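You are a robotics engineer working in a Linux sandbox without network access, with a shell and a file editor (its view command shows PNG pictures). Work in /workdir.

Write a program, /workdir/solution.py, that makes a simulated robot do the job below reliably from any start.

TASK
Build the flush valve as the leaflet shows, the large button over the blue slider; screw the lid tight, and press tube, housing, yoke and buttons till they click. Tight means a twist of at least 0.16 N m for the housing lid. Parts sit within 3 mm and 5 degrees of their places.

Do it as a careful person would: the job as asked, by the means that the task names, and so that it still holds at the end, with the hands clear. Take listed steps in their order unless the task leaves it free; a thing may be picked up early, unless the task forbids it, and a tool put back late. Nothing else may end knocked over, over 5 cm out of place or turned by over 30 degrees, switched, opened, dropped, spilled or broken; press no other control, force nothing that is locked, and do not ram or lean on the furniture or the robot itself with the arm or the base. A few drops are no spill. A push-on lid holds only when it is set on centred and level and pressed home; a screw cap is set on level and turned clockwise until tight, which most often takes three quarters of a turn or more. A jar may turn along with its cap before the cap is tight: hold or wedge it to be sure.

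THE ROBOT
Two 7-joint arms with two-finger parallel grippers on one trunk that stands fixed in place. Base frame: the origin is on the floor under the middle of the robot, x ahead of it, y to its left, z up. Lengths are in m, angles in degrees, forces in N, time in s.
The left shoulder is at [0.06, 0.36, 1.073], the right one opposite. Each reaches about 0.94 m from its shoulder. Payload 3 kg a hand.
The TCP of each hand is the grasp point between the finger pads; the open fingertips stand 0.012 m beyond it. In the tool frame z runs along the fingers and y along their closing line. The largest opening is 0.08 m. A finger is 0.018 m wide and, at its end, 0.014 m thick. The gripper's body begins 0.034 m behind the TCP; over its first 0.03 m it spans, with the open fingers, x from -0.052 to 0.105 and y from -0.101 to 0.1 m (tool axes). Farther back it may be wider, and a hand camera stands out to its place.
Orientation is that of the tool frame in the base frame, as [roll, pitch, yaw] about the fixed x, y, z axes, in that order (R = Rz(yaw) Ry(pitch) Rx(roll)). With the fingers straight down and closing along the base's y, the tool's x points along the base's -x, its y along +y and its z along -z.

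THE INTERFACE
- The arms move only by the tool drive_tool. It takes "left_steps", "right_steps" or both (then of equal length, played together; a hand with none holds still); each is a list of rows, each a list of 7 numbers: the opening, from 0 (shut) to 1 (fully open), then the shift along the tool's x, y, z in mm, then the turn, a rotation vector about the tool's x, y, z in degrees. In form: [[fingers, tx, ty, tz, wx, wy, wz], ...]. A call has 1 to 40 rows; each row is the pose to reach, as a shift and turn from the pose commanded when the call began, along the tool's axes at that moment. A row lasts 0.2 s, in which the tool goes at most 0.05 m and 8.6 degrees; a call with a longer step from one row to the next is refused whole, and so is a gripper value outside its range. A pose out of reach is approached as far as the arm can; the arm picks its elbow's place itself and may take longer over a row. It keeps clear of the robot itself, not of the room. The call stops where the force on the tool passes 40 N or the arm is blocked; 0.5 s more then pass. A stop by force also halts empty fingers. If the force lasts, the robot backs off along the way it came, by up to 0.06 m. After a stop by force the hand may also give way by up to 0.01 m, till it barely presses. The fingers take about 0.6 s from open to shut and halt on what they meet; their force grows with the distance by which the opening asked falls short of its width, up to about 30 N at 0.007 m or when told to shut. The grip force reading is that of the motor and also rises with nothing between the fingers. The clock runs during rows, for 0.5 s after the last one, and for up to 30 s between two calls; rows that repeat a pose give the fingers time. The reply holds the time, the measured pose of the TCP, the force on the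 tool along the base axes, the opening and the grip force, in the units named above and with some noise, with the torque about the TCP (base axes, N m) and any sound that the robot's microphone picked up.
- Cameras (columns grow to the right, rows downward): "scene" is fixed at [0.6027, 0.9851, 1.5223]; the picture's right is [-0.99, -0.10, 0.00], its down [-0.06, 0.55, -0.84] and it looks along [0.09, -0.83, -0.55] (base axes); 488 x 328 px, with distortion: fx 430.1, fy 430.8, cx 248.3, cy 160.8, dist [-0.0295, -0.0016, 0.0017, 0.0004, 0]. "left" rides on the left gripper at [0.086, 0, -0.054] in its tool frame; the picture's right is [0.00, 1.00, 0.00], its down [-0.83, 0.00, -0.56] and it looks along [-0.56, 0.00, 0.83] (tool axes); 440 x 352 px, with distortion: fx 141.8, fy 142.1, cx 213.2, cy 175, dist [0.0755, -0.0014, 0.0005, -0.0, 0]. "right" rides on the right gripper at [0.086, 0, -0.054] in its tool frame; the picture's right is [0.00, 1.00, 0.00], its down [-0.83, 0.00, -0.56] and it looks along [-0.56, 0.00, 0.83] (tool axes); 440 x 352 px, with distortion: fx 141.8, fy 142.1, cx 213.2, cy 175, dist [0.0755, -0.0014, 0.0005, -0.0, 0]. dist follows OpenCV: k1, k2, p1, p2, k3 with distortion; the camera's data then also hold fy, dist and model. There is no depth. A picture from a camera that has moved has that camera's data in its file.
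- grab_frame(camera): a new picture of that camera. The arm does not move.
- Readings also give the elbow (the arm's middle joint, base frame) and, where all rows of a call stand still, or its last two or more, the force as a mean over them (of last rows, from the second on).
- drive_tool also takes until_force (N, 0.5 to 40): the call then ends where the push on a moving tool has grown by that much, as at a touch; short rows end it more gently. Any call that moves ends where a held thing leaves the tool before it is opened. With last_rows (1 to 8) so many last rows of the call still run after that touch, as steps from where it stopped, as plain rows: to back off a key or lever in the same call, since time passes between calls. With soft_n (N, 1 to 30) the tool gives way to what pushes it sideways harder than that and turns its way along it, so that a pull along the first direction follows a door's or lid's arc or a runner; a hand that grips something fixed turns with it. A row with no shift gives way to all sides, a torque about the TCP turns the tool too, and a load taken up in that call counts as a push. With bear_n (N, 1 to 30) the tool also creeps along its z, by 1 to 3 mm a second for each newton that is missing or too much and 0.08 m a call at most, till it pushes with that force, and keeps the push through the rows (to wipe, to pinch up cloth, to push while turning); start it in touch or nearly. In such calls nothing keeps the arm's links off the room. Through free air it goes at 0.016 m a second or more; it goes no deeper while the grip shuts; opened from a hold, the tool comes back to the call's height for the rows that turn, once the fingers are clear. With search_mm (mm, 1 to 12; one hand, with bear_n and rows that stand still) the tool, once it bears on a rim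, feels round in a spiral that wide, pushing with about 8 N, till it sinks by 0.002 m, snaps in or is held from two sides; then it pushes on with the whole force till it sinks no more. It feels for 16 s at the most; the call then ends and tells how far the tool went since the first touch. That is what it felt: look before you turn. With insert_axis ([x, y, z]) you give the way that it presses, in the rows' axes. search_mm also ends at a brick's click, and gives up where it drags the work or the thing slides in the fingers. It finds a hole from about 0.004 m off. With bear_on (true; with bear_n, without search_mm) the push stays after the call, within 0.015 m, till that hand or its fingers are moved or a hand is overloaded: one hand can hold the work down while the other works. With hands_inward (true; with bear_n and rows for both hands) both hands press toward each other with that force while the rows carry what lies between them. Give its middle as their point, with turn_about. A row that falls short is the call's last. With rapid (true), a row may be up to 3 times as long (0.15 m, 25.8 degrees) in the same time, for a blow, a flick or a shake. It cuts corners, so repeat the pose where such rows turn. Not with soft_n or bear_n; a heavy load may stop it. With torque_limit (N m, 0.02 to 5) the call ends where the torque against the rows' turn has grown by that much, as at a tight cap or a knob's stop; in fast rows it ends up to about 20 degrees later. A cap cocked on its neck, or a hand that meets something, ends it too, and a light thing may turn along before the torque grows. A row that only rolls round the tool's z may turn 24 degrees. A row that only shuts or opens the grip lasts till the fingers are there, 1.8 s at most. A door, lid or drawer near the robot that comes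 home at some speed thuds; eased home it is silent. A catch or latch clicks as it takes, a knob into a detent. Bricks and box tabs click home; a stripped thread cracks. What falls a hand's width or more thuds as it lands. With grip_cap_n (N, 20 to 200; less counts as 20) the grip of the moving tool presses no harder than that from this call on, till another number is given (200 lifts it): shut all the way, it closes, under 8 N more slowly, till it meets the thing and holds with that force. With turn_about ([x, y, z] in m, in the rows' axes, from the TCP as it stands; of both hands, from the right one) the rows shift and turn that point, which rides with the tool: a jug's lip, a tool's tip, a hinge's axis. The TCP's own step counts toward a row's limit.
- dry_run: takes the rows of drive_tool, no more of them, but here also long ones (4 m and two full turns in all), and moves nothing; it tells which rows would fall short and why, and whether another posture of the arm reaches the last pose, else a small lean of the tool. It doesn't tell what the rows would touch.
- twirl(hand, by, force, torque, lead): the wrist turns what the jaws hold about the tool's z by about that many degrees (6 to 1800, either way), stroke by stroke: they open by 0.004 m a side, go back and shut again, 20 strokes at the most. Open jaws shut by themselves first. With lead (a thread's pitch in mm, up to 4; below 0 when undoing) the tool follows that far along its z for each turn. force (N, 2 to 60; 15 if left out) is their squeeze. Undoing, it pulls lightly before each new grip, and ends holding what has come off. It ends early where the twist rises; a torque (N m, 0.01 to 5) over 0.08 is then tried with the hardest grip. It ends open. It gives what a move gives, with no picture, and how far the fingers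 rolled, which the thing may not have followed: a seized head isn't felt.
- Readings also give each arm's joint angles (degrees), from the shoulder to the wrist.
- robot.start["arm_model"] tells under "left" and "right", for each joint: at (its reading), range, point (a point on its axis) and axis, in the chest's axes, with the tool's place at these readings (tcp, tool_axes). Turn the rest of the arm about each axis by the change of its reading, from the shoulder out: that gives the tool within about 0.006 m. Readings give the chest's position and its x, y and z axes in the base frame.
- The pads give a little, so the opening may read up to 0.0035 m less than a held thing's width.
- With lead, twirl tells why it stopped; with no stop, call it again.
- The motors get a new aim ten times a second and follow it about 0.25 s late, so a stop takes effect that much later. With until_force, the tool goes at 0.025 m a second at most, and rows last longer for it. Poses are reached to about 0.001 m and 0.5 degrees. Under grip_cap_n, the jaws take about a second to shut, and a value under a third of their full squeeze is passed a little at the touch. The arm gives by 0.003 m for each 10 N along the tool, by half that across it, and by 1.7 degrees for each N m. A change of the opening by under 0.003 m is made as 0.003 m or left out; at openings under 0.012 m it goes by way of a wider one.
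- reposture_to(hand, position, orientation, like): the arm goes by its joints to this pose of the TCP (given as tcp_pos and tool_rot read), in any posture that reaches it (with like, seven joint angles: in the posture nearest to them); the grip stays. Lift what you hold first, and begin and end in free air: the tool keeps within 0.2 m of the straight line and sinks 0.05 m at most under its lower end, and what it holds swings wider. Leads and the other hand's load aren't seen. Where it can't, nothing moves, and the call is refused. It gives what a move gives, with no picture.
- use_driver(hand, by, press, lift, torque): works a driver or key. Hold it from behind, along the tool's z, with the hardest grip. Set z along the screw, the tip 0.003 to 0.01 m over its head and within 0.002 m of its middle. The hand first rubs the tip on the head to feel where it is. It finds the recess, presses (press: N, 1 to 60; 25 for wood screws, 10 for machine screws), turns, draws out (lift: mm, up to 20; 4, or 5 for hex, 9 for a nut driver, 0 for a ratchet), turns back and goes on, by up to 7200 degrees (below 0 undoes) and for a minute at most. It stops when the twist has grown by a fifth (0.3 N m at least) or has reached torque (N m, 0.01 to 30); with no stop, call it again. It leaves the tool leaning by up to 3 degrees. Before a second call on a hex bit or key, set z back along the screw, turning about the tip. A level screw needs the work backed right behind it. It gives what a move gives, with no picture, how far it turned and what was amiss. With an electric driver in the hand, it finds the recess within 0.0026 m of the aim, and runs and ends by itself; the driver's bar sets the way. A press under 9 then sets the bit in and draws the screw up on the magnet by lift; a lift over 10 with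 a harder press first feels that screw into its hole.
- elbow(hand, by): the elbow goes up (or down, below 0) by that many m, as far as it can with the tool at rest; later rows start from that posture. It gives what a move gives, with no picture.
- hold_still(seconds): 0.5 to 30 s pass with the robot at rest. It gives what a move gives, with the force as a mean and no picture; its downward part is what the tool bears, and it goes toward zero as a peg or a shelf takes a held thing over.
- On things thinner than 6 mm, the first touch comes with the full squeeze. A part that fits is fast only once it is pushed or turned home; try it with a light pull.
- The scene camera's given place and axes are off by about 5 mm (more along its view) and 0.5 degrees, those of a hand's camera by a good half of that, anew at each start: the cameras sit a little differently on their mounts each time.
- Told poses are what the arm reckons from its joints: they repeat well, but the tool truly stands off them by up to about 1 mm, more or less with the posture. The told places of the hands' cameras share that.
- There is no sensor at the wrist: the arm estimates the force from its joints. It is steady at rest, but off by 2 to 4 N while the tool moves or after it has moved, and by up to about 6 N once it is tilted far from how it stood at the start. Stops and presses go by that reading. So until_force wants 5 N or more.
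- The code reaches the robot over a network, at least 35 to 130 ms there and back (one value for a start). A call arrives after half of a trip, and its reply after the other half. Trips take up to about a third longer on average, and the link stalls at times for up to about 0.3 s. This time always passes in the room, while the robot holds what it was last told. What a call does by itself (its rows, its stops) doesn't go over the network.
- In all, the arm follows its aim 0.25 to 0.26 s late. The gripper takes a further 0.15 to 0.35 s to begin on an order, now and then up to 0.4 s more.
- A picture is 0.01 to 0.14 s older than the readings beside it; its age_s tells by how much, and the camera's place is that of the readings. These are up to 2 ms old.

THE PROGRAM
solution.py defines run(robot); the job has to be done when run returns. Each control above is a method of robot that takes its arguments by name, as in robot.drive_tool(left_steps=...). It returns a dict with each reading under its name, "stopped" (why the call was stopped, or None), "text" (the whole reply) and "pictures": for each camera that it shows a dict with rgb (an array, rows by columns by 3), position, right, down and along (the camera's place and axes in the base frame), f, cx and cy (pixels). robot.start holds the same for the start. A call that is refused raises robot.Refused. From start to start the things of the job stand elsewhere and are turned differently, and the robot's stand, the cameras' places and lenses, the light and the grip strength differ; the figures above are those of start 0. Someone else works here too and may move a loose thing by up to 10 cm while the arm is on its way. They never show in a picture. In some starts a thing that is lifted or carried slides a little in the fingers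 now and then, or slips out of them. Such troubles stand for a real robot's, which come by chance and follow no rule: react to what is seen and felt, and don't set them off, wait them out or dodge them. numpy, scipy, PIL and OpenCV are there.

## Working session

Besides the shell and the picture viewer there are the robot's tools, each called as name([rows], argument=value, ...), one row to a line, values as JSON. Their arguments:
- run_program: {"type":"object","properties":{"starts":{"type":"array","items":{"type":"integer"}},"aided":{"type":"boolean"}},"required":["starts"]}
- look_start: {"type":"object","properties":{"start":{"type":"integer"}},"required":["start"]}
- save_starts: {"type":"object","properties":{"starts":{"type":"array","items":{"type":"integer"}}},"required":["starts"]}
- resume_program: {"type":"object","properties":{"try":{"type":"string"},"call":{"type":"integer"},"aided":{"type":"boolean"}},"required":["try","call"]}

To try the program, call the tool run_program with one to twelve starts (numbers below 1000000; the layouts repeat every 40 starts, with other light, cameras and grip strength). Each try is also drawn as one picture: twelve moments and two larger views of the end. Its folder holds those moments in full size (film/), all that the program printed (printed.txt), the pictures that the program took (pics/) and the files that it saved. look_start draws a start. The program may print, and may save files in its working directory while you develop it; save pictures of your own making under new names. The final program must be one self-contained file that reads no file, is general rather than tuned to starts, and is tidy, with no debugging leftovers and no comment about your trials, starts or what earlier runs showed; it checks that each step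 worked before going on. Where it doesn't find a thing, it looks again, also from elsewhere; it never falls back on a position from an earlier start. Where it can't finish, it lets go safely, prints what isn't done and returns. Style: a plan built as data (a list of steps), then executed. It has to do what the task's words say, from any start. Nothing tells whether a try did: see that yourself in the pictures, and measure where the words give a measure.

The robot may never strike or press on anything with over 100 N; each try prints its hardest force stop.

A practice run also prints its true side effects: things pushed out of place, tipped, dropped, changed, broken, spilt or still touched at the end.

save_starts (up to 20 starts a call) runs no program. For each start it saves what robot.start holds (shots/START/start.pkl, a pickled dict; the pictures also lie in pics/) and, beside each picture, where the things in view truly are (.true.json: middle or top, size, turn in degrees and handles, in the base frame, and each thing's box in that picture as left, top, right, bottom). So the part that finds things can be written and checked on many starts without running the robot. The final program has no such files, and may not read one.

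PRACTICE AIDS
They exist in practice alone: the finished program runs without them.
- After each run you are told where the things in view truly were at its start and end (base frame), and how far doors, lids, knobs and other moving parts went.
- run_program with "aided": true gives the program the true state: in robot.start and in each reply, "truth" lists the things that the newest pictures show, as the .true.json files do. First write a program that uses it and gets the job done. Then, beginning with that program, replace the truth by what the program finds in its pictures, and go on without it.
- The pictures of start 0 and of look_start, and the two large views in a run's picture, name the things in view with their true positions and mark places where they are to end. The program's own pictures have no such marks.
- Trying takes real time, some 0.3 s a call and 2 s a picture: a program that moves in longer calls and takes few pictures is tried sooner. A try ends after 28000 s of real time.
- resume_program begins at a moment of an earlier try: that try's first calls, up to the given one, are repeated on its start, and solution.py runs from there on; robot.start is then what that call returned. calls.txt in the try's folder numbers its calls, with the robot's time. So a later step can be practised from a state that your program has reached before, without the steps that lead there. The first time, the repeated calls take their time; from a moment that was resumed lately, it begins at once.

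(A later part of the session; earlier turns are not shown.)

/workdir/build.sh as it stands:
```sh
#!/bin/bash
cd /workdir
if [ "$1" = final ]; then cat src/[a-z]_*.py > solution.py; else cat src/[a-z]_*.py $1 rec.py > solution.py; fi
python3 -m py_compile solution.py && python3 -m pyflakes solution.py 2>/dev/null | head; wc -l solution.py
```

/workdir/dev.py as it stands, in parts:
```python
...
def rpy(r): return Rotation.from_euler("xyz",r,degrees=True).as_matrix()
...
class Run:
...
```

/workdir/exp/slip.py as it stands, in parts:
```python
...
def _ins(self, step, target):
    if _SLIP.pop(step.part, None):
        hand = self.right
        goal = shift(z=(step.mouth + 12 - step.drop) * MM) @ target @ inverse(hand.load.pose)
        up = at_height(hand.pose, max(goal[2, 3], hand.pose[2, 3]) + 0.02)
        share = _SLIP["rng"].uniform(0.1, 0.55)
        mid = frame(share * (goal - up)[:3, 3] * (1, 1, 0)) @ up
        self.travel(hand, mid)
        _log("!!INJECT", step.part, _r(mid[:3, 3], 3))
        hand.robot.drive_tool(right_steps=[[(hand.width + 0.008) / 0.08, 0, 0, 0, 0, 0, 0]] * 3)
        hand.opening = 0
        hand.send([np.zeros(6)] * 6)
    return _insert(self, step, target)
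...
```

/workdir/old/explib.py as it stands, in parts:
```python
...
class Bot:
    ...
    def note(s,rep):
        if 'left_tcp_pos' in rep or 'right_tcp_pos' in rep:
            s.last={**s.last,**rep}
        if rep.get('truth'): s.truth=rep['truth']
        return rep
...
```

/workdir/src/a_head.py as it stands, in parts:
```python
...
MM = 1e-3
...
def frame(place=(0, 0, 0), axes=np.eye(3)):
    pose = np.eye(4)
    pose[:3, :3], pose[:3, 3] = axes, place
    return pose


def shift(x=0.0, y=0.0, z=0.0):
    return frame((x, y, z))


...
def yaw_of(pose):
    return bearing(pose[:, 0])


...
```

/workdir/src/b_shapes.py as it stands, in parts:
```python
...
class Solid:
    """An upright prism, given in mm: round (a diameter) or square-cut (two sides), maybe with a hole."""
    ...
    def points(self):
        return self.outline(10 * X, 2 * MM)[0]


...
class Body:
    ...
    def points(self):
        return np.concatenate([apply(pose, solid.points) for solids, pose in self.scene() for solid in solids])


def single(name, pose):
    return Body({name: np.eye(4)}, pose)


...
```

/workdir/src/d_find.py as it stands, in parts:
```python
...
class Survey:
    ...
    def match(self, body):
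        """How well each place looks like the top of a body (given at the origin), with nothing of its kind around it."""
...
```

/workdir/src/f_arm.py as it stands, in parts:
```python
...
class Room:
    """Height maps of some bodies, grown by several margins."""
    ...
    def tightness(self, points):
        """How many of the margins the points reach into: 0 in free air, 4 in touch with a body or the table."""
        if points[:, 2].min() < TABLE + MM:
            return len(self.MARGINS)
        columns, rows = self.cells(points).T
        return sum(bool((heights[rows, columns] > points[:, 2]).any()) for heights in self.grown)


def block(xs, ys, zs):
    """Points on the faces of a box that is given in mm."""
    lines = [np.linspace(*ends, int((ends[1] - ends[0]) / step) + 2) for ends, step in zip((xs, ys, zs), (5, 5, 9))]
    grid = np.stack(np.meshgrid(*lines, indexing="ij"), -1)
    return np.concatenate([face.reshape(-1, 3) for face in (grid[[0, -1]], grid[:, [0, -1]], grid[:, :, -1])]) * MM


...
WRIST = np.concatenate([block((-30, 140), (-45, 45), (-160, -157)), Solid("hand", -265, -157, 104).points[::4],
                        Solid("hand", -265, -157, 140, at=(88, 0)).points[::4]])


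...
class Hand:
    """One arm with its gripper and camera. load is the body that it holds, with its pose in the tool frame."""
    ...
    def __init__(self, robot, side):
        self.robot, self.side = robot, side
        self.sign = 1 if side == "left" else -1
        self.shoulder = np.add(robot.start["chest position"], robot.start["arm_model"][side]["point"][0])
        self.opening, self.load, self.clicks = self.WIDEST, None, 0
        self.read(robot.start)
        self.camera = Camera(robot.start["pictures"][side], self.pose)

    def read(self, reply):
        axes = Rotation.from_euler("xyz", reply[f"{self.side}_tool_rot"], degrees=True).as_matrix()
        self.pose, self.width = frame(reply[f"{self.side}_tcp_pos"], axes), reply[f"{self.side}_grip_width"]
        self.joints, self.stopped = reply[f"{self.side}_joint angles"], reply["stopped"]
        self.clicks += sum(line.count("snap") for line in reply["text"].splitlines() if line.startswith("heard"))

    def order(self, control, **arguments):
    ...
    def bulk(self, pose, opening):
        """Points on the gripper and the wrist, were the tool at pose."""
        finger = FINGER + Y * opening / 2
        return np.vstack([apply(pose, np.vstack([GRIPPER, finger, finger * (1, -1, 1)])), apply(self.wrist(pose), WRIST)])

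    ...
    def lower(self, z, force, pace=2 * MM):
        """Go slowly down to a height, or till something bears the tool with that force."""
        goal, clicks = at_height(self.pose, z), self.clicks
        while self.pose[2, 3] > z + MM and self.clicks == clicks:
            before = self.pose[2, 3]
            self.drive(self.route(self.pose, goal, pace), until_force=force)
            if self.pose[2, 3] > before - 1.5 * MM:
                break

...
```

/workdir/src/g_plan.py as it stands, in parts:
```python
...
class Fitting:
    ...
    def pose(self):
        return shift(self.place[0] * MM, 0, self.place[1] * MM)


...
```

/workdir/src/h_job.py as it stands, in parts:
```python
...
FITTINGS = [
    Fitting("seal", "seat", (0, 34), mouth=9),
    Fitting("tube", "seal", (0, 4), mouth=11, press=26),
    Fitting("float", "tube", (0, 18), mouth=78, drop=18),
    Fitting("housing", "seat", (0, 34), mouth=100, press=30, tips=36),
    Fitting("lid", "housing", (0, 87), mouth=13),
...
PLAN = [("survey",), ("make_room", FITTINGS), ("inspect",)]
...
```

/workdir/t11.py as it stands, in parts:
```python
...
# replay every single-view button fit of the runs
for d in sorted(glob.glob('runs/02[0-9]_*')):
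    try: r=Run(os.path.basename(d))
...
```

View /workdir/runs/028_start72/film.png

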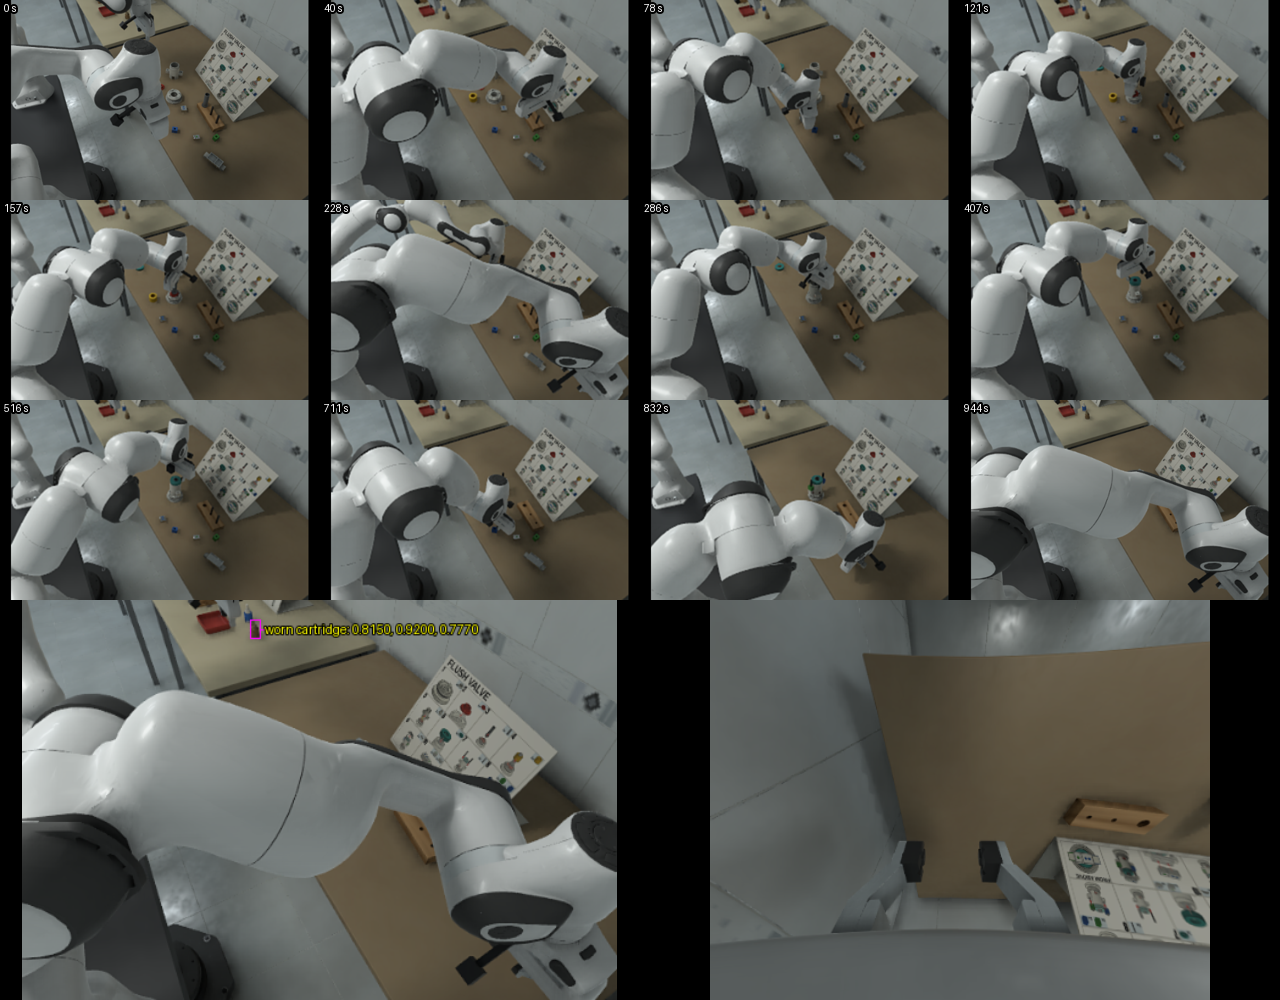

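```bash
cd /workdir; c() { cut -c1-${1:-210}; }; echo 66; sed -n '/^TAKE seal/,/^RELOCATE/p' runs/028_start66/trace.txt | head -42 | c; echo 72;  grep -B6 -A4 "^   #65 " runs/028_start72/trace.txt | c
```

```text
66
TAKE seal right cost 0.3 lean 0 cpu15
   #49 t95 r n19  p[0.6568, -0.0005, 0.8352] F[2.8, -1.1, 0.3] Tz-0.14 w0.0441 q43,2,-1,46,-28  
   #50 t99 r n18  p[0.582, 0.0673, 0.8347] F[3.0, -1.1, 0.5] Tz-0.04 w0.0441 q41,-18,16,45,74  
  fit18 v51x1 seal at[0.5813, 0.0684, 0.74] -90.0 t0 moved[-0.4, 0.6, 0.0][0.0, 0.0, 0.0] sc0.86 err[0.3, 0.4, -0.5] yaw8 tilt0 
   #52 t102 r n8  p[0.5811, 0.068, 0.7797] F[2.8, 0.0, 0.0] Tz-0.08 w0.0441 q47,-16,18,40,74  
  fit19 v53x1 seal at[0.5812, 0.0686, 0.74] -90.0 t0 moved[-0.0, 0.2, 0.0][0.0, 0.0, 0.0] sc0.82 err[0.2, 0.6, -0.5] yaw8 tilt0 
   #54 t103 r n3  p[0.5814, 0.0683, 0.7797] F[0.2, -1.9, -0.7] Tz-0.09 w0.0441 q47,-16,18,40,74  
   #55 t105 r n6 {'until_force': 8} p[0.5812, 0.0685, 0.7585] F[1.3, -1.4, 2.7] Tz-0.11 w0.0441 q49,-15,18,38,74  
   #56 t106 r n1  p[0.5812, 0.0685, 0.7587] F[2.0, -1.0, 2.2] Tz-0.08 w0.0231 q49,-15,18,38,74  
  fit20 v57x1 seal at[0.5814, 0.0684, 0.7397] -89.8 t1 moved[0.2, -0.2, -0.3][-0.3, 0.3, 0.0] sc0.38 err[0.4, 0.3, -0.8] yaw7 tilt0 
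   #58 t108 r n6  p[0.5809, 0.0685, 0.7886] F[0.7, 0.0, -0.9] Tz-0.1 w0.0252 q46,-16,17,40,74  
INSERT seal  cpu15
   #59 t112 r n14  p[0.7495, -0.0846, 0.8148] F[1.7, -0.2, 1.2] Tz0.0 w0.0252 q55,-19,19,53,69  
!!TRUTH #60 seal is 234 mm off, at [0.581, 0.068, 0.748] yaw -96.0 tilt 0
  fit25 v60x1 seal at[0.7495, -0.0847, 0.7883] -101.7 t0 moved[0.1, -0.2, 0.2][0.1, -0.1, 0.0] sc0.18 err[168.6, -152.7, 47.8] yaw-6 tilt0 best4 of[11, 13, 14, 14, 17]
  fit26 v60x1 seat at[0.7491, -0.0845, 0.74] -101.1 t0 moved[0.1, -0.1, 0.0][0.0, 0.0, 0.6] sc0.79 err[0.1, -0.5, 0.2] yaw1 tilt0 
   #61 t113 r n3  p[0.7487, -0.0845, 0.8087] F[1.0, 0.0, 0.5] Tz0.0 w0.0252 q56,-19,19,53,69  
   #62 t116 r n10 {'until_force': 7} p[0.749, -0.0851, 0.7898] F[0.3, -1.8, 0.1] Tz-0.04 w0.0252 q58,-18,19,52,69  
   #63 t117 r n1  p[0.7489, -0.0848, 0.7905] F[1.3, -1.7, 4.0] Tz-0.07 w0.0372 q58,-18,19,52,70  
   #64 t119 r n5  p[0.7483, -0.0852, 0.8101] F[0.1, -0.4, -0.6] Tz-0.16 w0.0372 q56,-19,19,53,70  
VERIFY seal cpu15
   #65 t121 r n7  p[0.749, -0.0842, 0.8193] F[1.8, 1.0, 0.7] Tz-0.11 w0.0372 q55,-20,20,53,65  
   #67 t123 r n8  p[0.7494, -0.0837, 0.8195] F[1.6, 0.1, 2.0] Tz-0.17 w0.0372 q53,3,-2,52,-44  
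   #69 t125 r n8  p[0.749, -0.0836, 0.8191] F[0.1, -0.6, 0.0] Tz-0.02 w0.0372 q55,23,-23,54,-154  
  fit27 v70x3 seat..seal at[0.7479, -0.0845, 0.774] -101.0 t0 moved[-1.2, -0.1, 0.0][0.0, 0.0, 0.7] sc0.58 err[166.9, -152.5, 33.5] yaw-5 tilt0 
  fit28 v70x3 seat at[0.7479, -0.0845, 0.74] -101.0 t0 moved[0.0, 0.0, 0.0][0.0, 0.0, -0.0] sc0.77 err[-0.1, 0.5, 0.2] yaw-0 tilt0 
  fit28 v70x3 seal at[0.7474, -0.0853, 0.7736] -101.0 t0 moved[-0.4, -0.8, -0.4][0.1, -0.1, 0.0] sc0.17 err[166.4, -153.2, 33.1] yaw-5 tilt0 
  cam [-0.8, -1.4, -0.2] [-0.28, 0.01, -0.05]
!!MISHAP the seal does not sit in its place
RELOCATE seal cpu16
TAKE seal right cost 0.3 lean 0 cpu22
   #87 t153 r n1 {'hand': 'right', 'by': 0.15} p[0.5811, 0.069, 0.7952] F[0.9, 1.3, 0.4] Tz-0.09 w0.0372 q46,20,-22,42,-167  
   #88 t157 r n19  p[0.5745, -0.015, 0.835] F[-0.6, 1.2, -0.6] Tz-0.06 w0.0441 q32,6,-5,37,-98  
  fit112 v89x1 seal at[0.5736, -0.0141, 0.74] 0.0 t0 moved[-0.1, -0.0, 0.0][0.0, 0.0, 0.0] sc0.88 err[0.6, -0.1, -0.5] yaw104 tilt0 
   #90 t160 r n8  p[0.573, -0.014, 0.7798] F[0.2, 0.4, 0.8] Tz-0.03 w0.0441 q38,6,-6,32,-97  
  fit113 v91x1 seal at[0.5737, -0.0142, 0.74] 0.0 t0 moved[0.1, -0.2, 0.0][0.0, 0.0, 0.0] sc0.83 err[0.7, -0.2, -0.5] yaw104 tilt0 
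   #92 t161 r n3  p[0.574, -0.0142, 0.7798] F[-1.1, 0.8, 1.3] Tz0.0 w0.0441 q38,6,-6,32,-97  
   #93 t163 r n6 {'until_force': 8} p[0.5739, -0.0141, 0.7586] F[0.9, 0.0, -0.7] Tz-0.02 w0.0441 q41,5,-7,30,-96  
   #94 t164 r n1  p[0.574, -0.0141, 0.7591] F[0.1, 0.3, 0.6] Tz-0.01 w0.024 q41,5,-7,30,-96  S 1 the held thing left the tool; the commanded pose is now 
  fit114 v95x1 seal at[0.5739, -0.0141, 0.7395] -0.1 t1 moved[0.0, -0.1, -0.5][-0.4, -0.4, -0.0] sc0.51 err[0.9, -0.1, -1.0] yaw104 tilt0 
   #96 t166 r n6  p[0.574, -0.0146, 0.7885] F[-0.1, 0.2, 0.3] Tz-0.06 w0.024 q37,6,-7,33,-97  
INSERT seal  cpu22
72
  fit21 v60x1 seal at[0.7047, -0.0429, 0.7967] -115.3 t1 moved[0.2, 0.1, -0.0][-0.3, -0.4, -0.0] sc0.45 err[-0.2, -0.8, -0.8] yaw20 tilt1 best0 of[45, 46, 26, 22, 18]
  fit26 v60x1 seat at[0.7044, -0.0421, 0.74] -100.2 t0 moved[-0.2, 0.1, 0.0][0.0, 0.0, 0.3] sc0.77 err[0.4, -1.1, 0.2] yaw-0 tilt0 
   #61 t107 r n3  p[0.7045, -0.0416, 0.8085] F[-1.6, 0.5, 0.1] Tz0.11 w0.0256 q49,2,-2,47,-7  
   #62 t109 r n5  p[0.7051, -0.042, 0.8093] F[-1.3, 0.3, -0.5] Tz-0.08 w0.0256 q49,2,-2,47,-7  
   #63 t110 r n5  p[0.7048, -0.0423, 0.8083] F[-1.7, 0.6, 1.2] Tz0.24 w0.0256 q49,2,-2,47,-7  
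   #64 t113 r n10 {'until_force': 7} p[0.7054, -0.0419, 0.7921] F[-3.5, 0.0, 4.4] Tz0.15 w0.0256 q51,2,-2,46,-7  
   #65 t114 r n2 {'until_force': 7} p[0.7044, -0.0423, 0.7907] F[0.1, 0.7, -0.7] Tz-0.06 w0.0256 q51,2,-2,46,-7  S 2 the force on the tool passed its limit at 40 N (the read
   #66 t115 r n1  p[0.7043, -0.0423, 0.7908] F[-0.6, 0.4, -0.9] Tz-0.09 w0.0368 q51,2,-2,46,-7  
   #67 t116 r n5  p[0.7044, -0.0427, 0.8114] F[-0.7, -0.3, -0.5] Tz0.03 w0.0368 q49,2,-2,47,-7  
VERIFY seal cpu16
   #68 t121 r n18  p[0.7051, -0.042, 0.8198] F[-0.6, 0.6, -1.1] Tz-0.03 w0.0368 q49,-13,13,48,68  
```

```bash
cd /workdir; c() { cut -c1-${1:-210}; }; sed -n '/^TAKE lid/,/^TIGHTEN/p' runs/028_start68/trace.txt | grep -v -E " n(1[0-9]|2[0-9]|3[0-9]|40|8|9) +p" | tail -48 | c 190;  grep -B9 -A2 "could not be reached" runs/028_start68/trace.txt | c
```

```text
   #174 t312 r n2 {'until_force': 7} p[0.6779, -0.1183, 0.8795] F[0.7, -1.0, 7.2] Tz0.15 w0.0568 q30,19,32,2,-51  
   #175 t314 r n1  p[0.6775, -0.118, 0.8796] F[0.1, -1.5, 2.4] Tz0.18 w0.0659 q30,19,32,2,-51  
   #176 t316 r n5  p[0.6771, -0.1179, 0.898] F[1.1, -0.2, 1.9] Tz-0.09 w0.0659 q27,16,31,5,-49  
   #177 t317 r n3  p[0.6779, -0.1176, 0.9017] F[1.0, -2.1, 2.2] Tz0.07 w0.0659 q27,17,31,5,-49  
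VERIFY lid cpu27
  fit173 v183x3 seat..lid at[0.6774, -0.1183, 0.861] -110.2 t0 moved[-0.4, 0.1, 0.0][0.0, 0.0, 0.1] sc0.54 err[2.4, 0.7, -2.6] yaw22 tilt4 
  fit174 v183x3 seat..housing at[0.6777, -0.1182, 0.774] -80.2 t0 moved[0.3, 0.2, 0.0][0.0, 0.0, -0.0] sc0.69 err[-0.3, -1.2, -0.3] yaw-0 tilt0 
  fit174 v183x3 lid at[0.6753, -0.1198, 0.8627] -110.2 t2 moved[-2.0, -1.5, 1.7][1.2, 1.2, -0.0] sc0.72 err[0.1, -0.9, -0.9] yaw22 tilt4 
  cam [-1.1, -3.9, -2.9] [-0.03, -0.3, 0.04]
!!MISHAP the lid does not sit in its place
RELOCATE lid cpu28
SEEK    cpu28
   #186 t333 r n7  p[0.6747, -0.1197, 0.9597] F[-0.2, -0.8, 1.8] Tz0.04 w0.0659 q26,-7,4,54,-92  
   #188 t335 r n7  p[0.675, -0.1194, 0.9598] F[-0.1, -0.3, 0.3] Tz0.07 w0.0659 q27,-21,12,55,-7  
   #190 t337 r n7  p[0.6749, -0.1194, 0.9596] F[0.9, 0.9, -0.1] Tz0.12 w0.0659 q30,-36,21,57,78  
  fit181 v191x4 lid at[0.6754, -0.1193, 0.8627] -110.2 t5 moved[-2.3, -1.2, -14.3][3.9, 3.3, -0.1] sc0.83 err[-0.2, -0.6, -0.9] yaw22 tilt4 best6 of[81, 0, 82, 82, 83, 83, 83]
SEEK    cpu30
   #194 t343 r n7  p[0.6747, -0.1198, 0.9197] F[0.5, 1.6, 0.7] Tz-0.02 w0.0659 q30,-18,12,51,-7  
   #196 t345 r n7  p[0.6749, -0.1198, 0.9196] F[1.1, -0.4, 0.5] Tz-0.01 w0.0659 q29,-3,2,50,-92  
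   #198 t347 r n7  p[0.675, -0.12, 0.9204] F[0.2, 1.2, 0.3] Tz-0.1 w0.0659 q29,12,-8,51,-176  
  fit187 v199x4 lid at[0.6751, -0.1197, 0.8625] -110.2 t3 moved[-2.5, -1.5, -10.5][1.8, 2.6, -0.1] sc0.79 err[-0.2, -0.9, -1.1] yaw22 tilt4 best5 of[74, 0, 77, 78, 77, 79, 18]
TAKE lid right cost 0.8 lean 0 cpu32
  fit189 v202x1 lid at[0.6756, -0.1196, 0.8625] -110.2 t3 moved[0.5, 0.1, 0.0][0.0, 0.0, 0.0] sc0.91 err[0.3, -0.9, -1.1] yaw22 tilt4 
  fit190 v204x1 lid at[0.6758, -0.1198, 0.8625] -110.2 t3 moved[0.2, -0.2, 0.0][0.0, 0.0, 0.0] sc0.78 err[0.4, -1.0, -1.1] yaw22 tilt4 
   #205 t359 r n3  p[0.6751, -0.1206, 0.9033] F[0.1, 2.2, 2.0] Tz0.03 w0.073 q31,-13,9,49,-9  
   #206 t361 r n7 {'until_force': 8} p[0.6749, -0.1203, 0.8781] F[-0.8, 0.2, -0.2] Tz0.24 w0.073 q33,-12,10,46,-9  
   #207 t363 r n1  p[0.6749, -0.1203, 0.8781] F[-0.9, 0.5, -0.4] Tz0.24 w0.0574 q33,-12,10,46,-9  
  fit191 v208x1 lid at[0.6762, -0.1195, 0.8624] -110.5 t3 moved[0.4, 0.1, -0.1][0.1, 0.1, 0.0] sc0.57 err[0.8, -0.8, -1.2] yaw22 tilt4 
   #209 t365 r n6  p[0.675, -0.121, 0.9076] F[-0.1, 0.1, 0.8] Tz0.08 w0.0574 q31,-14,10,50,-10  
INSERT lid  cpu32
   #210 t367 r n7  p[0.6766, -0.1183, 0.9074] F[0.4, 1.1, 0.0] Tz0.02 w0.0574 q33,-14,8,55,-8  
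  fit192 v211x1 lid at[0.6775, -0.118, 0.8913] -110.0 t0 moved[0.3, 0.1, -0.3][0.3, 0.3, 0.0] sc0.63 err[0.4, -1.0, -1.3] yaw21 tilt1 best0 of[63, 67, 41, 21, 19, 28]
  fit198 v211x1 seat..housing at[0.6771, -0.1185, 0.774] -80.5 t0 moved[-0.6, -0.4, 0.0][0.0, 0.0, -0.3] sc0.67 err[-0.9, -1.5, -0.3] yaw-0 tilt0 
   #212 t368 r n4  p[0.6775, -0.1179, 0.897] F[1.1, 1.0, 0.9] Tz-0.17 w0.0574 q34,-14,9,54,-8  
   #213 t370 r n5  p[0.6768, -0.1189, 0.8974] F[0.9, 0.6, 2.3] Tz-0.1 w0.0574 q34,-14,8,55,-9  
   #214 t371 r n5  p[0.677, -0.1178, 0.8975] F[1.2, 0.5, 1.1] Tz0.03 w0.0574 q34,-14,8,54,-8  
   #215 t373 r n5  p[0.6764, -0.1191, 0.8966] F[0.5, 1.9, 0.3] Tz-0.12 w0.0574 q34,-14,8,54,-8  
   #216 t376 r n12 {'until_force': 7} p[0.677, -0.1194, 0.8769] F[0.6, 0.6, 1.2] Tz-0.06 w0.0574 q36,-13,9,53,-9  S 12 touch was asked; the commanded pose now lies on the row
   #217 t377 r n2 {'until_force': 7} p[0.6768, -0.1185, 0.877] F[-0.8, 0.0, 6.6] Tz-0.06 w0.0574 q36,-13,9,53,-9  
   #218 t379 r n1  p[0.6767, -0.1185, 0.877] F[0.1, 1.2, 0.9] Tz-0.09 w0.0654 q36,-13,9,53,-9  
   #219 t380 r n5  p[0.6763, -0.1188, 0.8978] F[-0.2, 0.8, 0.7] Tz0.0 w0.0654 q34,-13,8,55,-9  
   #220 t382 r n3  p[0.6768, -0.1185, 0.9008] F[-0.4, 2.1, 0.8] Tz0.0 w0.0654 q34,-13,8,55,-9  
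VERIFY lid cpu32
  fit199 v226x3 seat..lid at[0.677, -0.1195, 0.861] -110.2 t0 moved[-0.7, -1.4, 0.0][0.0, 0.0, -0.0] sc0.70 err[-0.0, -1.5, -0.6] yaw21 tilt0 
  fit200 v226x3 seat..housing at[0.6769, -0.1196, 0.774] -80.2 t0 moved[-0.1, -0.0, 0.0][0.0, 0.0, 0.0] sc0.71 err[-0.1, -1.6, -0.3] yaw-0 tilt0 
  fit200 v226x3 lid at[0.6769, -0.1196, 0.8614] -110.2 t1 moved[-0.1, -0.1, 0.4][-0.6, -0.7, 0.0] sc0.75 err[-0.0, -1.5, -0.2] yaw21 tilt0 
  cam [-1.1, -3.9, -3.0] [-0.02, -0.3, 0.04]
TIGHTEN  cpu33
  fit408 v521x1 small button at[0.8031, -0.2307, 0.74] -75.4 t0 moved[0.0, 0.0, 0.0][0.0, 0.0, 0.0] sc0.91 err[0.1, -1.7, -0.0] yaw-0 tilt0 
   #522 t929 r n8  p[0.8034, -0.2308, 0.7826] F[2.2, 1.5, 1.8] Tz-0.07 w0.0422 q60,-8,-1,51,-91  
  fit409 v523x1 small button at[0.8032, -0.231, 0.74] -76.0 t0 moved[0.1, -0.3, 0.0][0.0, 0.0, -0.5] sc0.92 err[0.2, -2.0, -0.0] yaw-1 tilt0 best0 of[92, 35]
  fit411 v523x1 small button at[0.8032, -0.231, 0.74] -76.0 t0 moved[0.0, 0.0, 0.0][0.0, 0.0, -0.1] sc0.92 err[0.2, -2.0, -0.0] yaw-1 tilt0 
   #524 t931 r n3  p[0.8034, -0.2308, 0.7827] F[1.6, 0.7, 2.7] Tz-0.02 w0.0422 q60,-8,-1,51,-90  
   #525 t932 r n6 {'until_force': 8} p[0.8043, -0.23, 0.7665] F[2.1, 1.7, 3.8] Tz-0.03 w0.0422 q62,-8,-1,50,-90  
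   #526 t933 r n2 {'until_force': 8} p[0.8047, -0.23, 0.7664] F[1.7, 1.9, 3.4] Tz-0.08 w0.0422 q62,-8,-1,50,-90  
   #527 t935 r n5  p[0.8023, -0.2314, 0.7989] F[-1.1, 1.2, 0.2] Tz0.04 w0.0422 q58,-8,-2,52,-90  
   #528 t936 r n3  p[0.8055, -0.2301, 0.8061] F[-0.2, 0.8, 0.7] Tz-0.11 w0.0422 q57,-8,-2,52,-90  
!!MISHAP the small button could not be reached
RELOCATE small button cpu75
SEEK    cpu75
```

```bash
cd /workdir; python3 - <<'E'
from dev import *
r=Run('028_start68')
for k in (521,523,524,525,526,527):
    n,kw,rep=r.calls[k]
    print(k+1,n,np.round(kw.get('right_steps',[[0]])[-1],1),rep['right_tcp_pos'],rep['right_tool_rot'],rep['right_joint angles'])
    if k in(524,525,526): print('   ',rep['text'][:260].replace('\n',' / '))
print(r.rec['start']['arm_model']['right']['range'])
r=Run('028_start72'); print(r.calls[64][2]['stopped'])
E
grep -A14 "could not be reached" runs/028_start68/trace.txt | grep -v "^   #" | cut -c1-150; grep "^TAKE small" runs/028_start68/trace.txt
```

```text
522 drive_tool [ 0.5 -7.2  0.1 54.8 -0.2 -0.1  0.2] [0.8034, -0.2308, 0.7826] [179.9, -8.1, -75.2] [16.9, 59.6, -8.1, 69.5, -1.4, 51.0, -91.1]
524 drive_tool [ 0.5  0.1  0.2  0.  -0.  -0.1  0.8] [0.8034, -0.2308, 0.7827] [-180.0, -8.1, -76.2] [17.0, 59.7, -8.3, 69.3, -1.2, 51.2, -90.2]
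525 drive_tool [ 0.5 -2.8  0.  20.   0.   0.   0. ] [0.8043, -0.23, 0.7665] [-179.8, -8.0, -76.3] [16.8, 61.8, -8.0, 68.0, -1.2, 50.1, -89.9]
    clock: 932.4 / left_tcp_pos: [0.6295, 0.5997, 0.9994] / left_tool_rot: [-179.8, 0.0, 180.0] / left_wrist_force: [-0.3, -0.2, 0.1] / left_wrist_torque: [0.06, -0.04, -0.03] / left_grip_width: 0.08 / left_grip_force: 0.1 / left_joint angles: [-30.2, 16.2, 7.9, 108.1, -2.4, 56
526 drive_tool [ 0.5  0.   1.1  4.  -0.2  0.1 -0.1] [0.8047, -0.23, 0.7664] [-179.4, -8.0, -76.4] [16.7, 61.7, -8.0, 68.3, -1.2, 49.6, -89.9]
    clock: 933.4 / left_tcp_pos: [0.6295, 0.5998, 0.9994] / left_tool_rot: [-179.8, 0.0, 180.0] / left_wrist_force: [-0.5, -0.4, 0.3] / left_wrist_torque: [0.09, -0.04, -0.05] / left_grip_width: 0.08 / left_grip_force: 0.1 / left_joint angles: [-30.2, 16.2, 7.9, 108.1, -2.4, 56
527 drive_tool [  0.5   5.6  -0.4 -39.6   0.    0.    0. ] [0.8023, -0.2314, 0.7989] [-180.0, -8.1, -76.2] [16.8, 57.5, -8.0, 70.7, -1.7, 51.9, -90.1]
    clock: 934.9 / left_tcp_pos: [0.6298, 0.5998, 0.9991] / left_tool_rot: [-179.8, 0.0, 180.0] / left_wrist_force: [-0.3, -0.2, 0.6] / left_mean force: [-0.42, -0.23, 0.5] / left_wrist_torque: [0.06, 0.01, -0.01] / left_grip_width: 0.08 / left_grip_force: 0.1 / left_joint angles
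528 drive_tool [ 0.5  0.3 -2.7 -7.5  0.6 -0.1  0.2] [0.8055, -0.2301, 0.8061] [-179.5, -8.0, -76.3] [16.8, 57.1, -7.9, 70.3, -1.7, 52.2, -90.1]
[[-164.0, 164.0], [-99.0, 99.0], [-164.0, 164.0], [6.0, 174.0], [-164.0, 164.0], [-33.0, 179.0], [-209.0, 119.0]]
stopped in row 2 (right hand): the force on the tool passed its limit at 40 N (the readings are from after the stop); the commanded pose is now the measured one
!!MISHAP the small button could not be reached
RELOCATE small button cpu75
SEEK    cpu75
  fit516 v536x4 small button at[0.8025, -0.23, 0.74] -75.4 t0 moved[-0.7, 0.9, 0.0][0.0, 0.0, 0.6] sc0.97 err[-0.5, -1.0, -0.0] yaw-0 tilt0 best8 of[9
SEEK    cpu81
  fit618 v544x4 small button at[0.8028, -0.2299, 0.74] -75.9 t0 moved[0.3, 0.1, 0.0][0.0, 0.0, -0.5] sc0.92 err[-0.2, -0.9, -0.0] yaw-1 tilt0 best8 of
TAKE small button right cost 1.6 lean 8 cpu86
TAKE small button right cost 3.1 lean 0 cpu75
TAKE small button right cost 1.6 lean 8 cpu75
TAKE small button right cost 1.6 lean 8 cpu86
```

```bash
cd /workdir; python3 - <<'E'
from dev import *
r=Run('028_start68')
for k in (524,525):
    print([l for l in r.calls[k][2]['text'].split('\n') if not l.startswith('left')])
f=r.fits[409]; print([(k,P[:3,3].round(3).tolist(),round(yaw_of(P))) for k,P in f['others'] if k in('stand','seat')])
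print([ (list(p)[0],a[0][:3,3].round(3),round(yaw_of(a[0]))) for (p,*_),a in zip(r.fits[0]['gauges'],r.fits[0]['after'])][:2])
for d in sorted(glob.glob('runs/02[678]_*')):
    r=Run(os.path.basename(d)); q=[(c[2]['right_joint angles'][1],i+1,c[2]['right_tcp_pos'],c[2]['right_elbow']) for i,c in enumerate(r.calls) if 'right_joint angles' in c[2]]
    print(d[5:],max(q))
E
grep -A12 "TAKE small button right cost 1.6 lean 8 cpu86" runs/028_start68/trace.txt | grep "^   #" | cut -c1-150
```

```text
['clock: 932.4', 'right_tcp_pos: [0.8043, -0.23, 0.7665]', 'right_tool_rot: [-179.8, -8.0, -76.3]', 'right_wrist_force: [2.1, 1.7, 3.8]', 'right_wrist_torque: [-0.02, 0.22, -0.03]', 'right_grip_width: 0.0422', 'right_grip_force: 0.1', 'right_joint angles: [16.8, 61.8, -8.0, 68.0, -1.2, 50.1, -89.9]', 'right_elbow: [0.3669, -0.28, 1.1501]', "right joints allow a turn about the tool's z of: [230.0, -130.0]", 'the right forearm leant on something, up to 11 N', 'chest position: [-0.0004, -0.0, 1.0731]', 'chest axes: [[1.0, 0.0, 0.0004], [0.0, 1.0, 0.0], [-0.0004, 0.0, 1.0]]']
['clock: 933.4', 'right_tcp_pos: [0.8047, -0.23, 0.7664]', 'right_tool_rot: [-179.4, -8.0, -76.4]', 'right_wrist_force: [1.7, 1.9, 3.4]', 'right_wrist_torque: [-0.08, 0.16, -0.08]', 'right_grip_width: 0.0422', 'right_grip_force: 0.0', 'right_joint angles: [16.7, 61.7, -8.0, 68.3, -1.2, 49.6, -89.9]', 'right_elbow: [0.3669, -0.28, 1.151]', "right joints allow a turn about the tool's z of: [230.0, -130.0]", 'the right forearm leant on something, up to 18 N', 'chest position: [-0.0004, 0.0001, 1.0731]', 'chest axes: [[1.0, 0.0, 0.0005], [0.0, 1.0, -0.0001], [-0.0005, 0.0001, 1.0]]']
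[('stand', [0.8, -0.378, 0.74], -101), ('seat', [0.697, -0.111, 0.74], -170)]
[('stand', array([ 0.8  , -0.378,  0.74 ]), -101), ('seat', array([ 0.677, -0.118,  0.74 ]), -79)]
026_start53 (74.4, 472, [0.781, -0.1185, 0.7618], [0.3789, -0.293, 1.0871])
026_start56 (68.6, 191, [0.6043, 0.1894, 0.7554], [0.301, -0.1431, 1.113])
026_start57 (80.6, 155, [0.6772, 0.2328, 0.7567], [0.309, -0.1509, 1.0458])
026_start58 (75.7, 178, [0.5959, 0.2756, 0.7562], [0.2762, -0.1149, 1.0709])
027_start61 (71.3, 164, [0.7469, 0.1464, 0.812], [0.302, -0.1421, 1.0989])
027_start62 (79.8, 219, [0.6091, 0.1349, 0.8106], [0.221, -0.0769, 1.0509])
027_start63 (75.4, 118, [0.8024, 0.0908, 0.8114], [0.334, -0.183, 1.0729])
027_start64 (79.2, 201, [0.6758, 0.2322, 0.7554], [0.288, -0.1279, 1.051])
028_start65 (70.3, 110, [0.7198, 0.1182, 0.8112], [0.3319, -0.1819, 1.1022])
028_start66 (71.6, 171, [0.734, 0.0776, 0.8117], [0.31, -0.152, 1.1011])
028_start67 (73.6, 110, [0.7625, 0.0354, 0.8119], [0.3249, -0.17, 1.0911])
028_start68 (81.5, 166, [0.7269, 0.1919, 0.7573], [0.3179, -0.1629, 1.0392])
028_start69 (69.6, 200, [0.6486, 0.1473, 0.7558], [0.296, -0.1358, 1.1072])
028_start70 (80.7, 144, [0.6375, 0.2838, 0.7562], [0.2931, -0.1331, 1.0451])
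028_start71 (69.3, 158, [0.6199, 0.176, 0.7541], [0.3078, -0.1507, 1.109])
028_start72 (82.0, 171, [0.6437, 0.2823, 0.7563], [0.2649, -0.1083, 1.0368])
028_start73 (76.9, 175, [0.6197, 0.2797, 0.7566], [0.2881, -0.1269, 1.0658])
028_start74 (80.6, 346, [0.577, 0.1088, 0.8046], [0.1951, -0.0631, 1.049])
028_start75 (76.9, 160, [0.6774, 0.2239, 0.7567], [0.3058, -0.145, 1.0652])
028_start76 (79.4, 112, [0.7294, 0.1812, 0.7698], [0.3228, -0.167, 1.0521])
   #545 t972 r n20  p[0.8027, -0.2297, 0.8383] F[-0.4, -0.9, 1.7] Tz0.09 w0.0422 q53,-4,-5,54,-89  
   #547 t974 r n8  p[0.8029, -0.2312, 0.7824] F[1.5, 2.4, 1.6] Tz0.02 w0.0422 q59,-4,-5,51,-88  
   #549 t976 r n3  p[0.8034, -0.2309, 0.7826] F[0.4, 1.2, 2.1] Tz0.03 w0.0422 q59,-4,-6,51,-90  
   #550 t977 r n6 {'until_force': 8} p[0.8034, -0.2305, 0.7628] F[-0.3, 0.8, 2.3] Tz0.11 w0.0422 q62,-4,-6,50,-90  
   #551 t979 r n1  p[0.8033, -0.2305, 0.7627] F[-0.5, 1.0, 2.3] Tz0.11 w0.0281 q62,-4,-6,50,-90  
   #553 t981 r n6  p[0.8031, -0.2307, 0.7923] F[1.5, -0.4, 0.5] Tz-0.01 w0.0281 q58,-4,-6,52,-90  
```

```bash
cd /workdir; python3 - <<'E'
from dev import *
import re,collections
seen=collections.Counter(); ex={}
for d in sorted(glob.glob('runs/02[0-9]_*')):
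    try: r=Run(os.path.basename(d))
    except Exception: continue
    for i,c in enumerate(r.calls):
        for l in c[2].get('text','').split('\n'):
            if re.match(r'(left_|right_|clock|chest)',l): continue
            k=re.sub(r'[-\d.]+','#',l)[:110]; seen[k]+=1; ex.setdefault(k,[]).append((d[5:],i+1,l[:0]))
for k,n in seen.most_common(): print(n,k, [e[:2] for e in ex[k][:8]] if 'lean' in k or n<4 else '')
E
```

```text
12404 right joints allow a turn about the tool's z of: [#, #] 
6216 taken 
1242 left joints allow a turn about the tool's z of: [#, #] 
775 stops so far: #, the hardest at # N 
467 stopped in row # (right hand): the force on the tool changed by as much as was asked; the commanded pose now l 
457 head pan, tilt: [#, #] 
260 right hand out of reach, approached as far as the arm can: row # 
131 heard: snap 
62 stopped in row # (right hand): the torque grew by the amount asked; the commanded pose is now the measured one 
47 heard: thud 
28 left hand out of reach, approached as far as the arm can: row # 
21 right hand out of reach, approached as far as the arm can: row # (row #: the arm is stretched; short by # m an 
20 the right tool went since the first touch: [#, #, #] 
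19 stopped in row # (left hand): the force on the tool changed by as much as was asked; the commanded pose now li 
18 stopped in row # (right hand): the held thing left the tool; the commanded pose is now the measured one 
3 stopped in row # (right hand): the force on the tool passed its limit at # N (the readings are from after the  [('021_start50', 126), ('028_start65', 119), ('028_start72', 65)]
3 the right forearm leant on something, up to # N [('028_start68', 525), ('028_start68', 526), ('028_start68', 527)]
2 stopped in row # (right hand): it sank and bears again, or is held from two sides; the commanded pose is now t [('021_start50', 287), ('028_start67', 494)]
2 left hand out of reach, approached as far as the arm can: row # (row #: the arm is stretched; short by # m and [('023_start1', 137), ('023_start1', 140)]
1 stopped in row # (left hand): the held thing left the tool; the commanded pose is now the measured one [('023_start1', 36)]
1 heard: thud, thud, thud [('023_start2', 159)]
```

```bash
cd /workdir; python3 - <<'E'
p='src/f_arm.py'; s=open(p).read()
old='''                        Solid("hand", -265, -157, 140, at=(88, 0)).points[::4]])
'''
new='''                        Solid("hand", -265, -157, 140, at=(88, 0)).points[::4], block((48, 128), (50, 130), (-160, -157))])
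'''
assert old in s; s=s.replace(old,new)
old='''        self.joints, self.stopped = reply[f"{self.side}_joint angles"], reply["stopped"]
'''
new='''        self.joints, self.stopped = reply[f"{self.side}_joint angles"], reply["stopped"]
        self.leaning = "leant on" in reply["text"]
'''
assert old in s; s=s.replace(old,new)
old='''            if self.pose[2, 3] > before - 1.5 * MM:
'''
new='''            if self.leaning or self.pose[2, 3] > before - 1.5 * MM:
'''
assert old in s; s=s.replace(old,new)
open(p,'w').write(s)
E
python3 - <<'E'
from dev import *
r=Run('028_start68')
class R: start=dict(r.rec['start'],pictures={s:json.load(open(r.dir+f'/pics/000_{s}.json')) for s in('left','right')})
h=Hand(R,'right')
bodies=[single(k,P) for k,P in r.fits[409]['others']]
room=Room(bodies)
for k in (523,524,549):
    rep=r.calls[k][2]; T=frame(rep['right_tcp_pos'],rpy(rep['right_tool_rot']))
    print(k+1,[room.tightness(h.bulk(shift(z=dz*MM)@T,0.042)) for dz in (0,2,4,8,12,20)])
for d in sorted(glob.glob('runs/028_*')):
    r=Run(os.path.basename(d)); print(d[5:],[(i+1) for i,c in enumerate(r.calls) if 'thud' in c[2]['text']],sum(c[2]['text'].count('snap') for c in r.calls),end='; ')
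E
```

```text
524 [1, 1, 1, 0, 0, 0]
525 [4, 4, 4, 3, 2, 1]
550 [4, 4, 4, 4, 3, 1]
028_start65 [] 5; 028_start66 [] 5; 028_start67 [] 5; 028_start68 [] 5; 028_start69 [] 5; 028_start70 [] 5; 028_start71 [] 5; 028_start72 [] 5; 028_start73 [] 5; 028_start74 [300] 5; 028_start75 [] 5; 028_start76 [] 5; 
```

```bash
cd /workdir; python3 - <<'E'
p='src/a_head.py'; s=open(p).read()
head='''"""Build the flush valve on its seat, in the order of the leaflet.

The hand cameras find each part by its colour and measure it by its edges, against a model of its shape.
FITTINGS says where each part goes and PLAN lists the steps, both at the end of this file. Each step checks its
result; after a mishap it finds the parts again, stands up what has fallen over and begins anew.
"""
'''
open(p,'w').write(head+s)
E
./build.sh
```

```text
1606 solution.py
```

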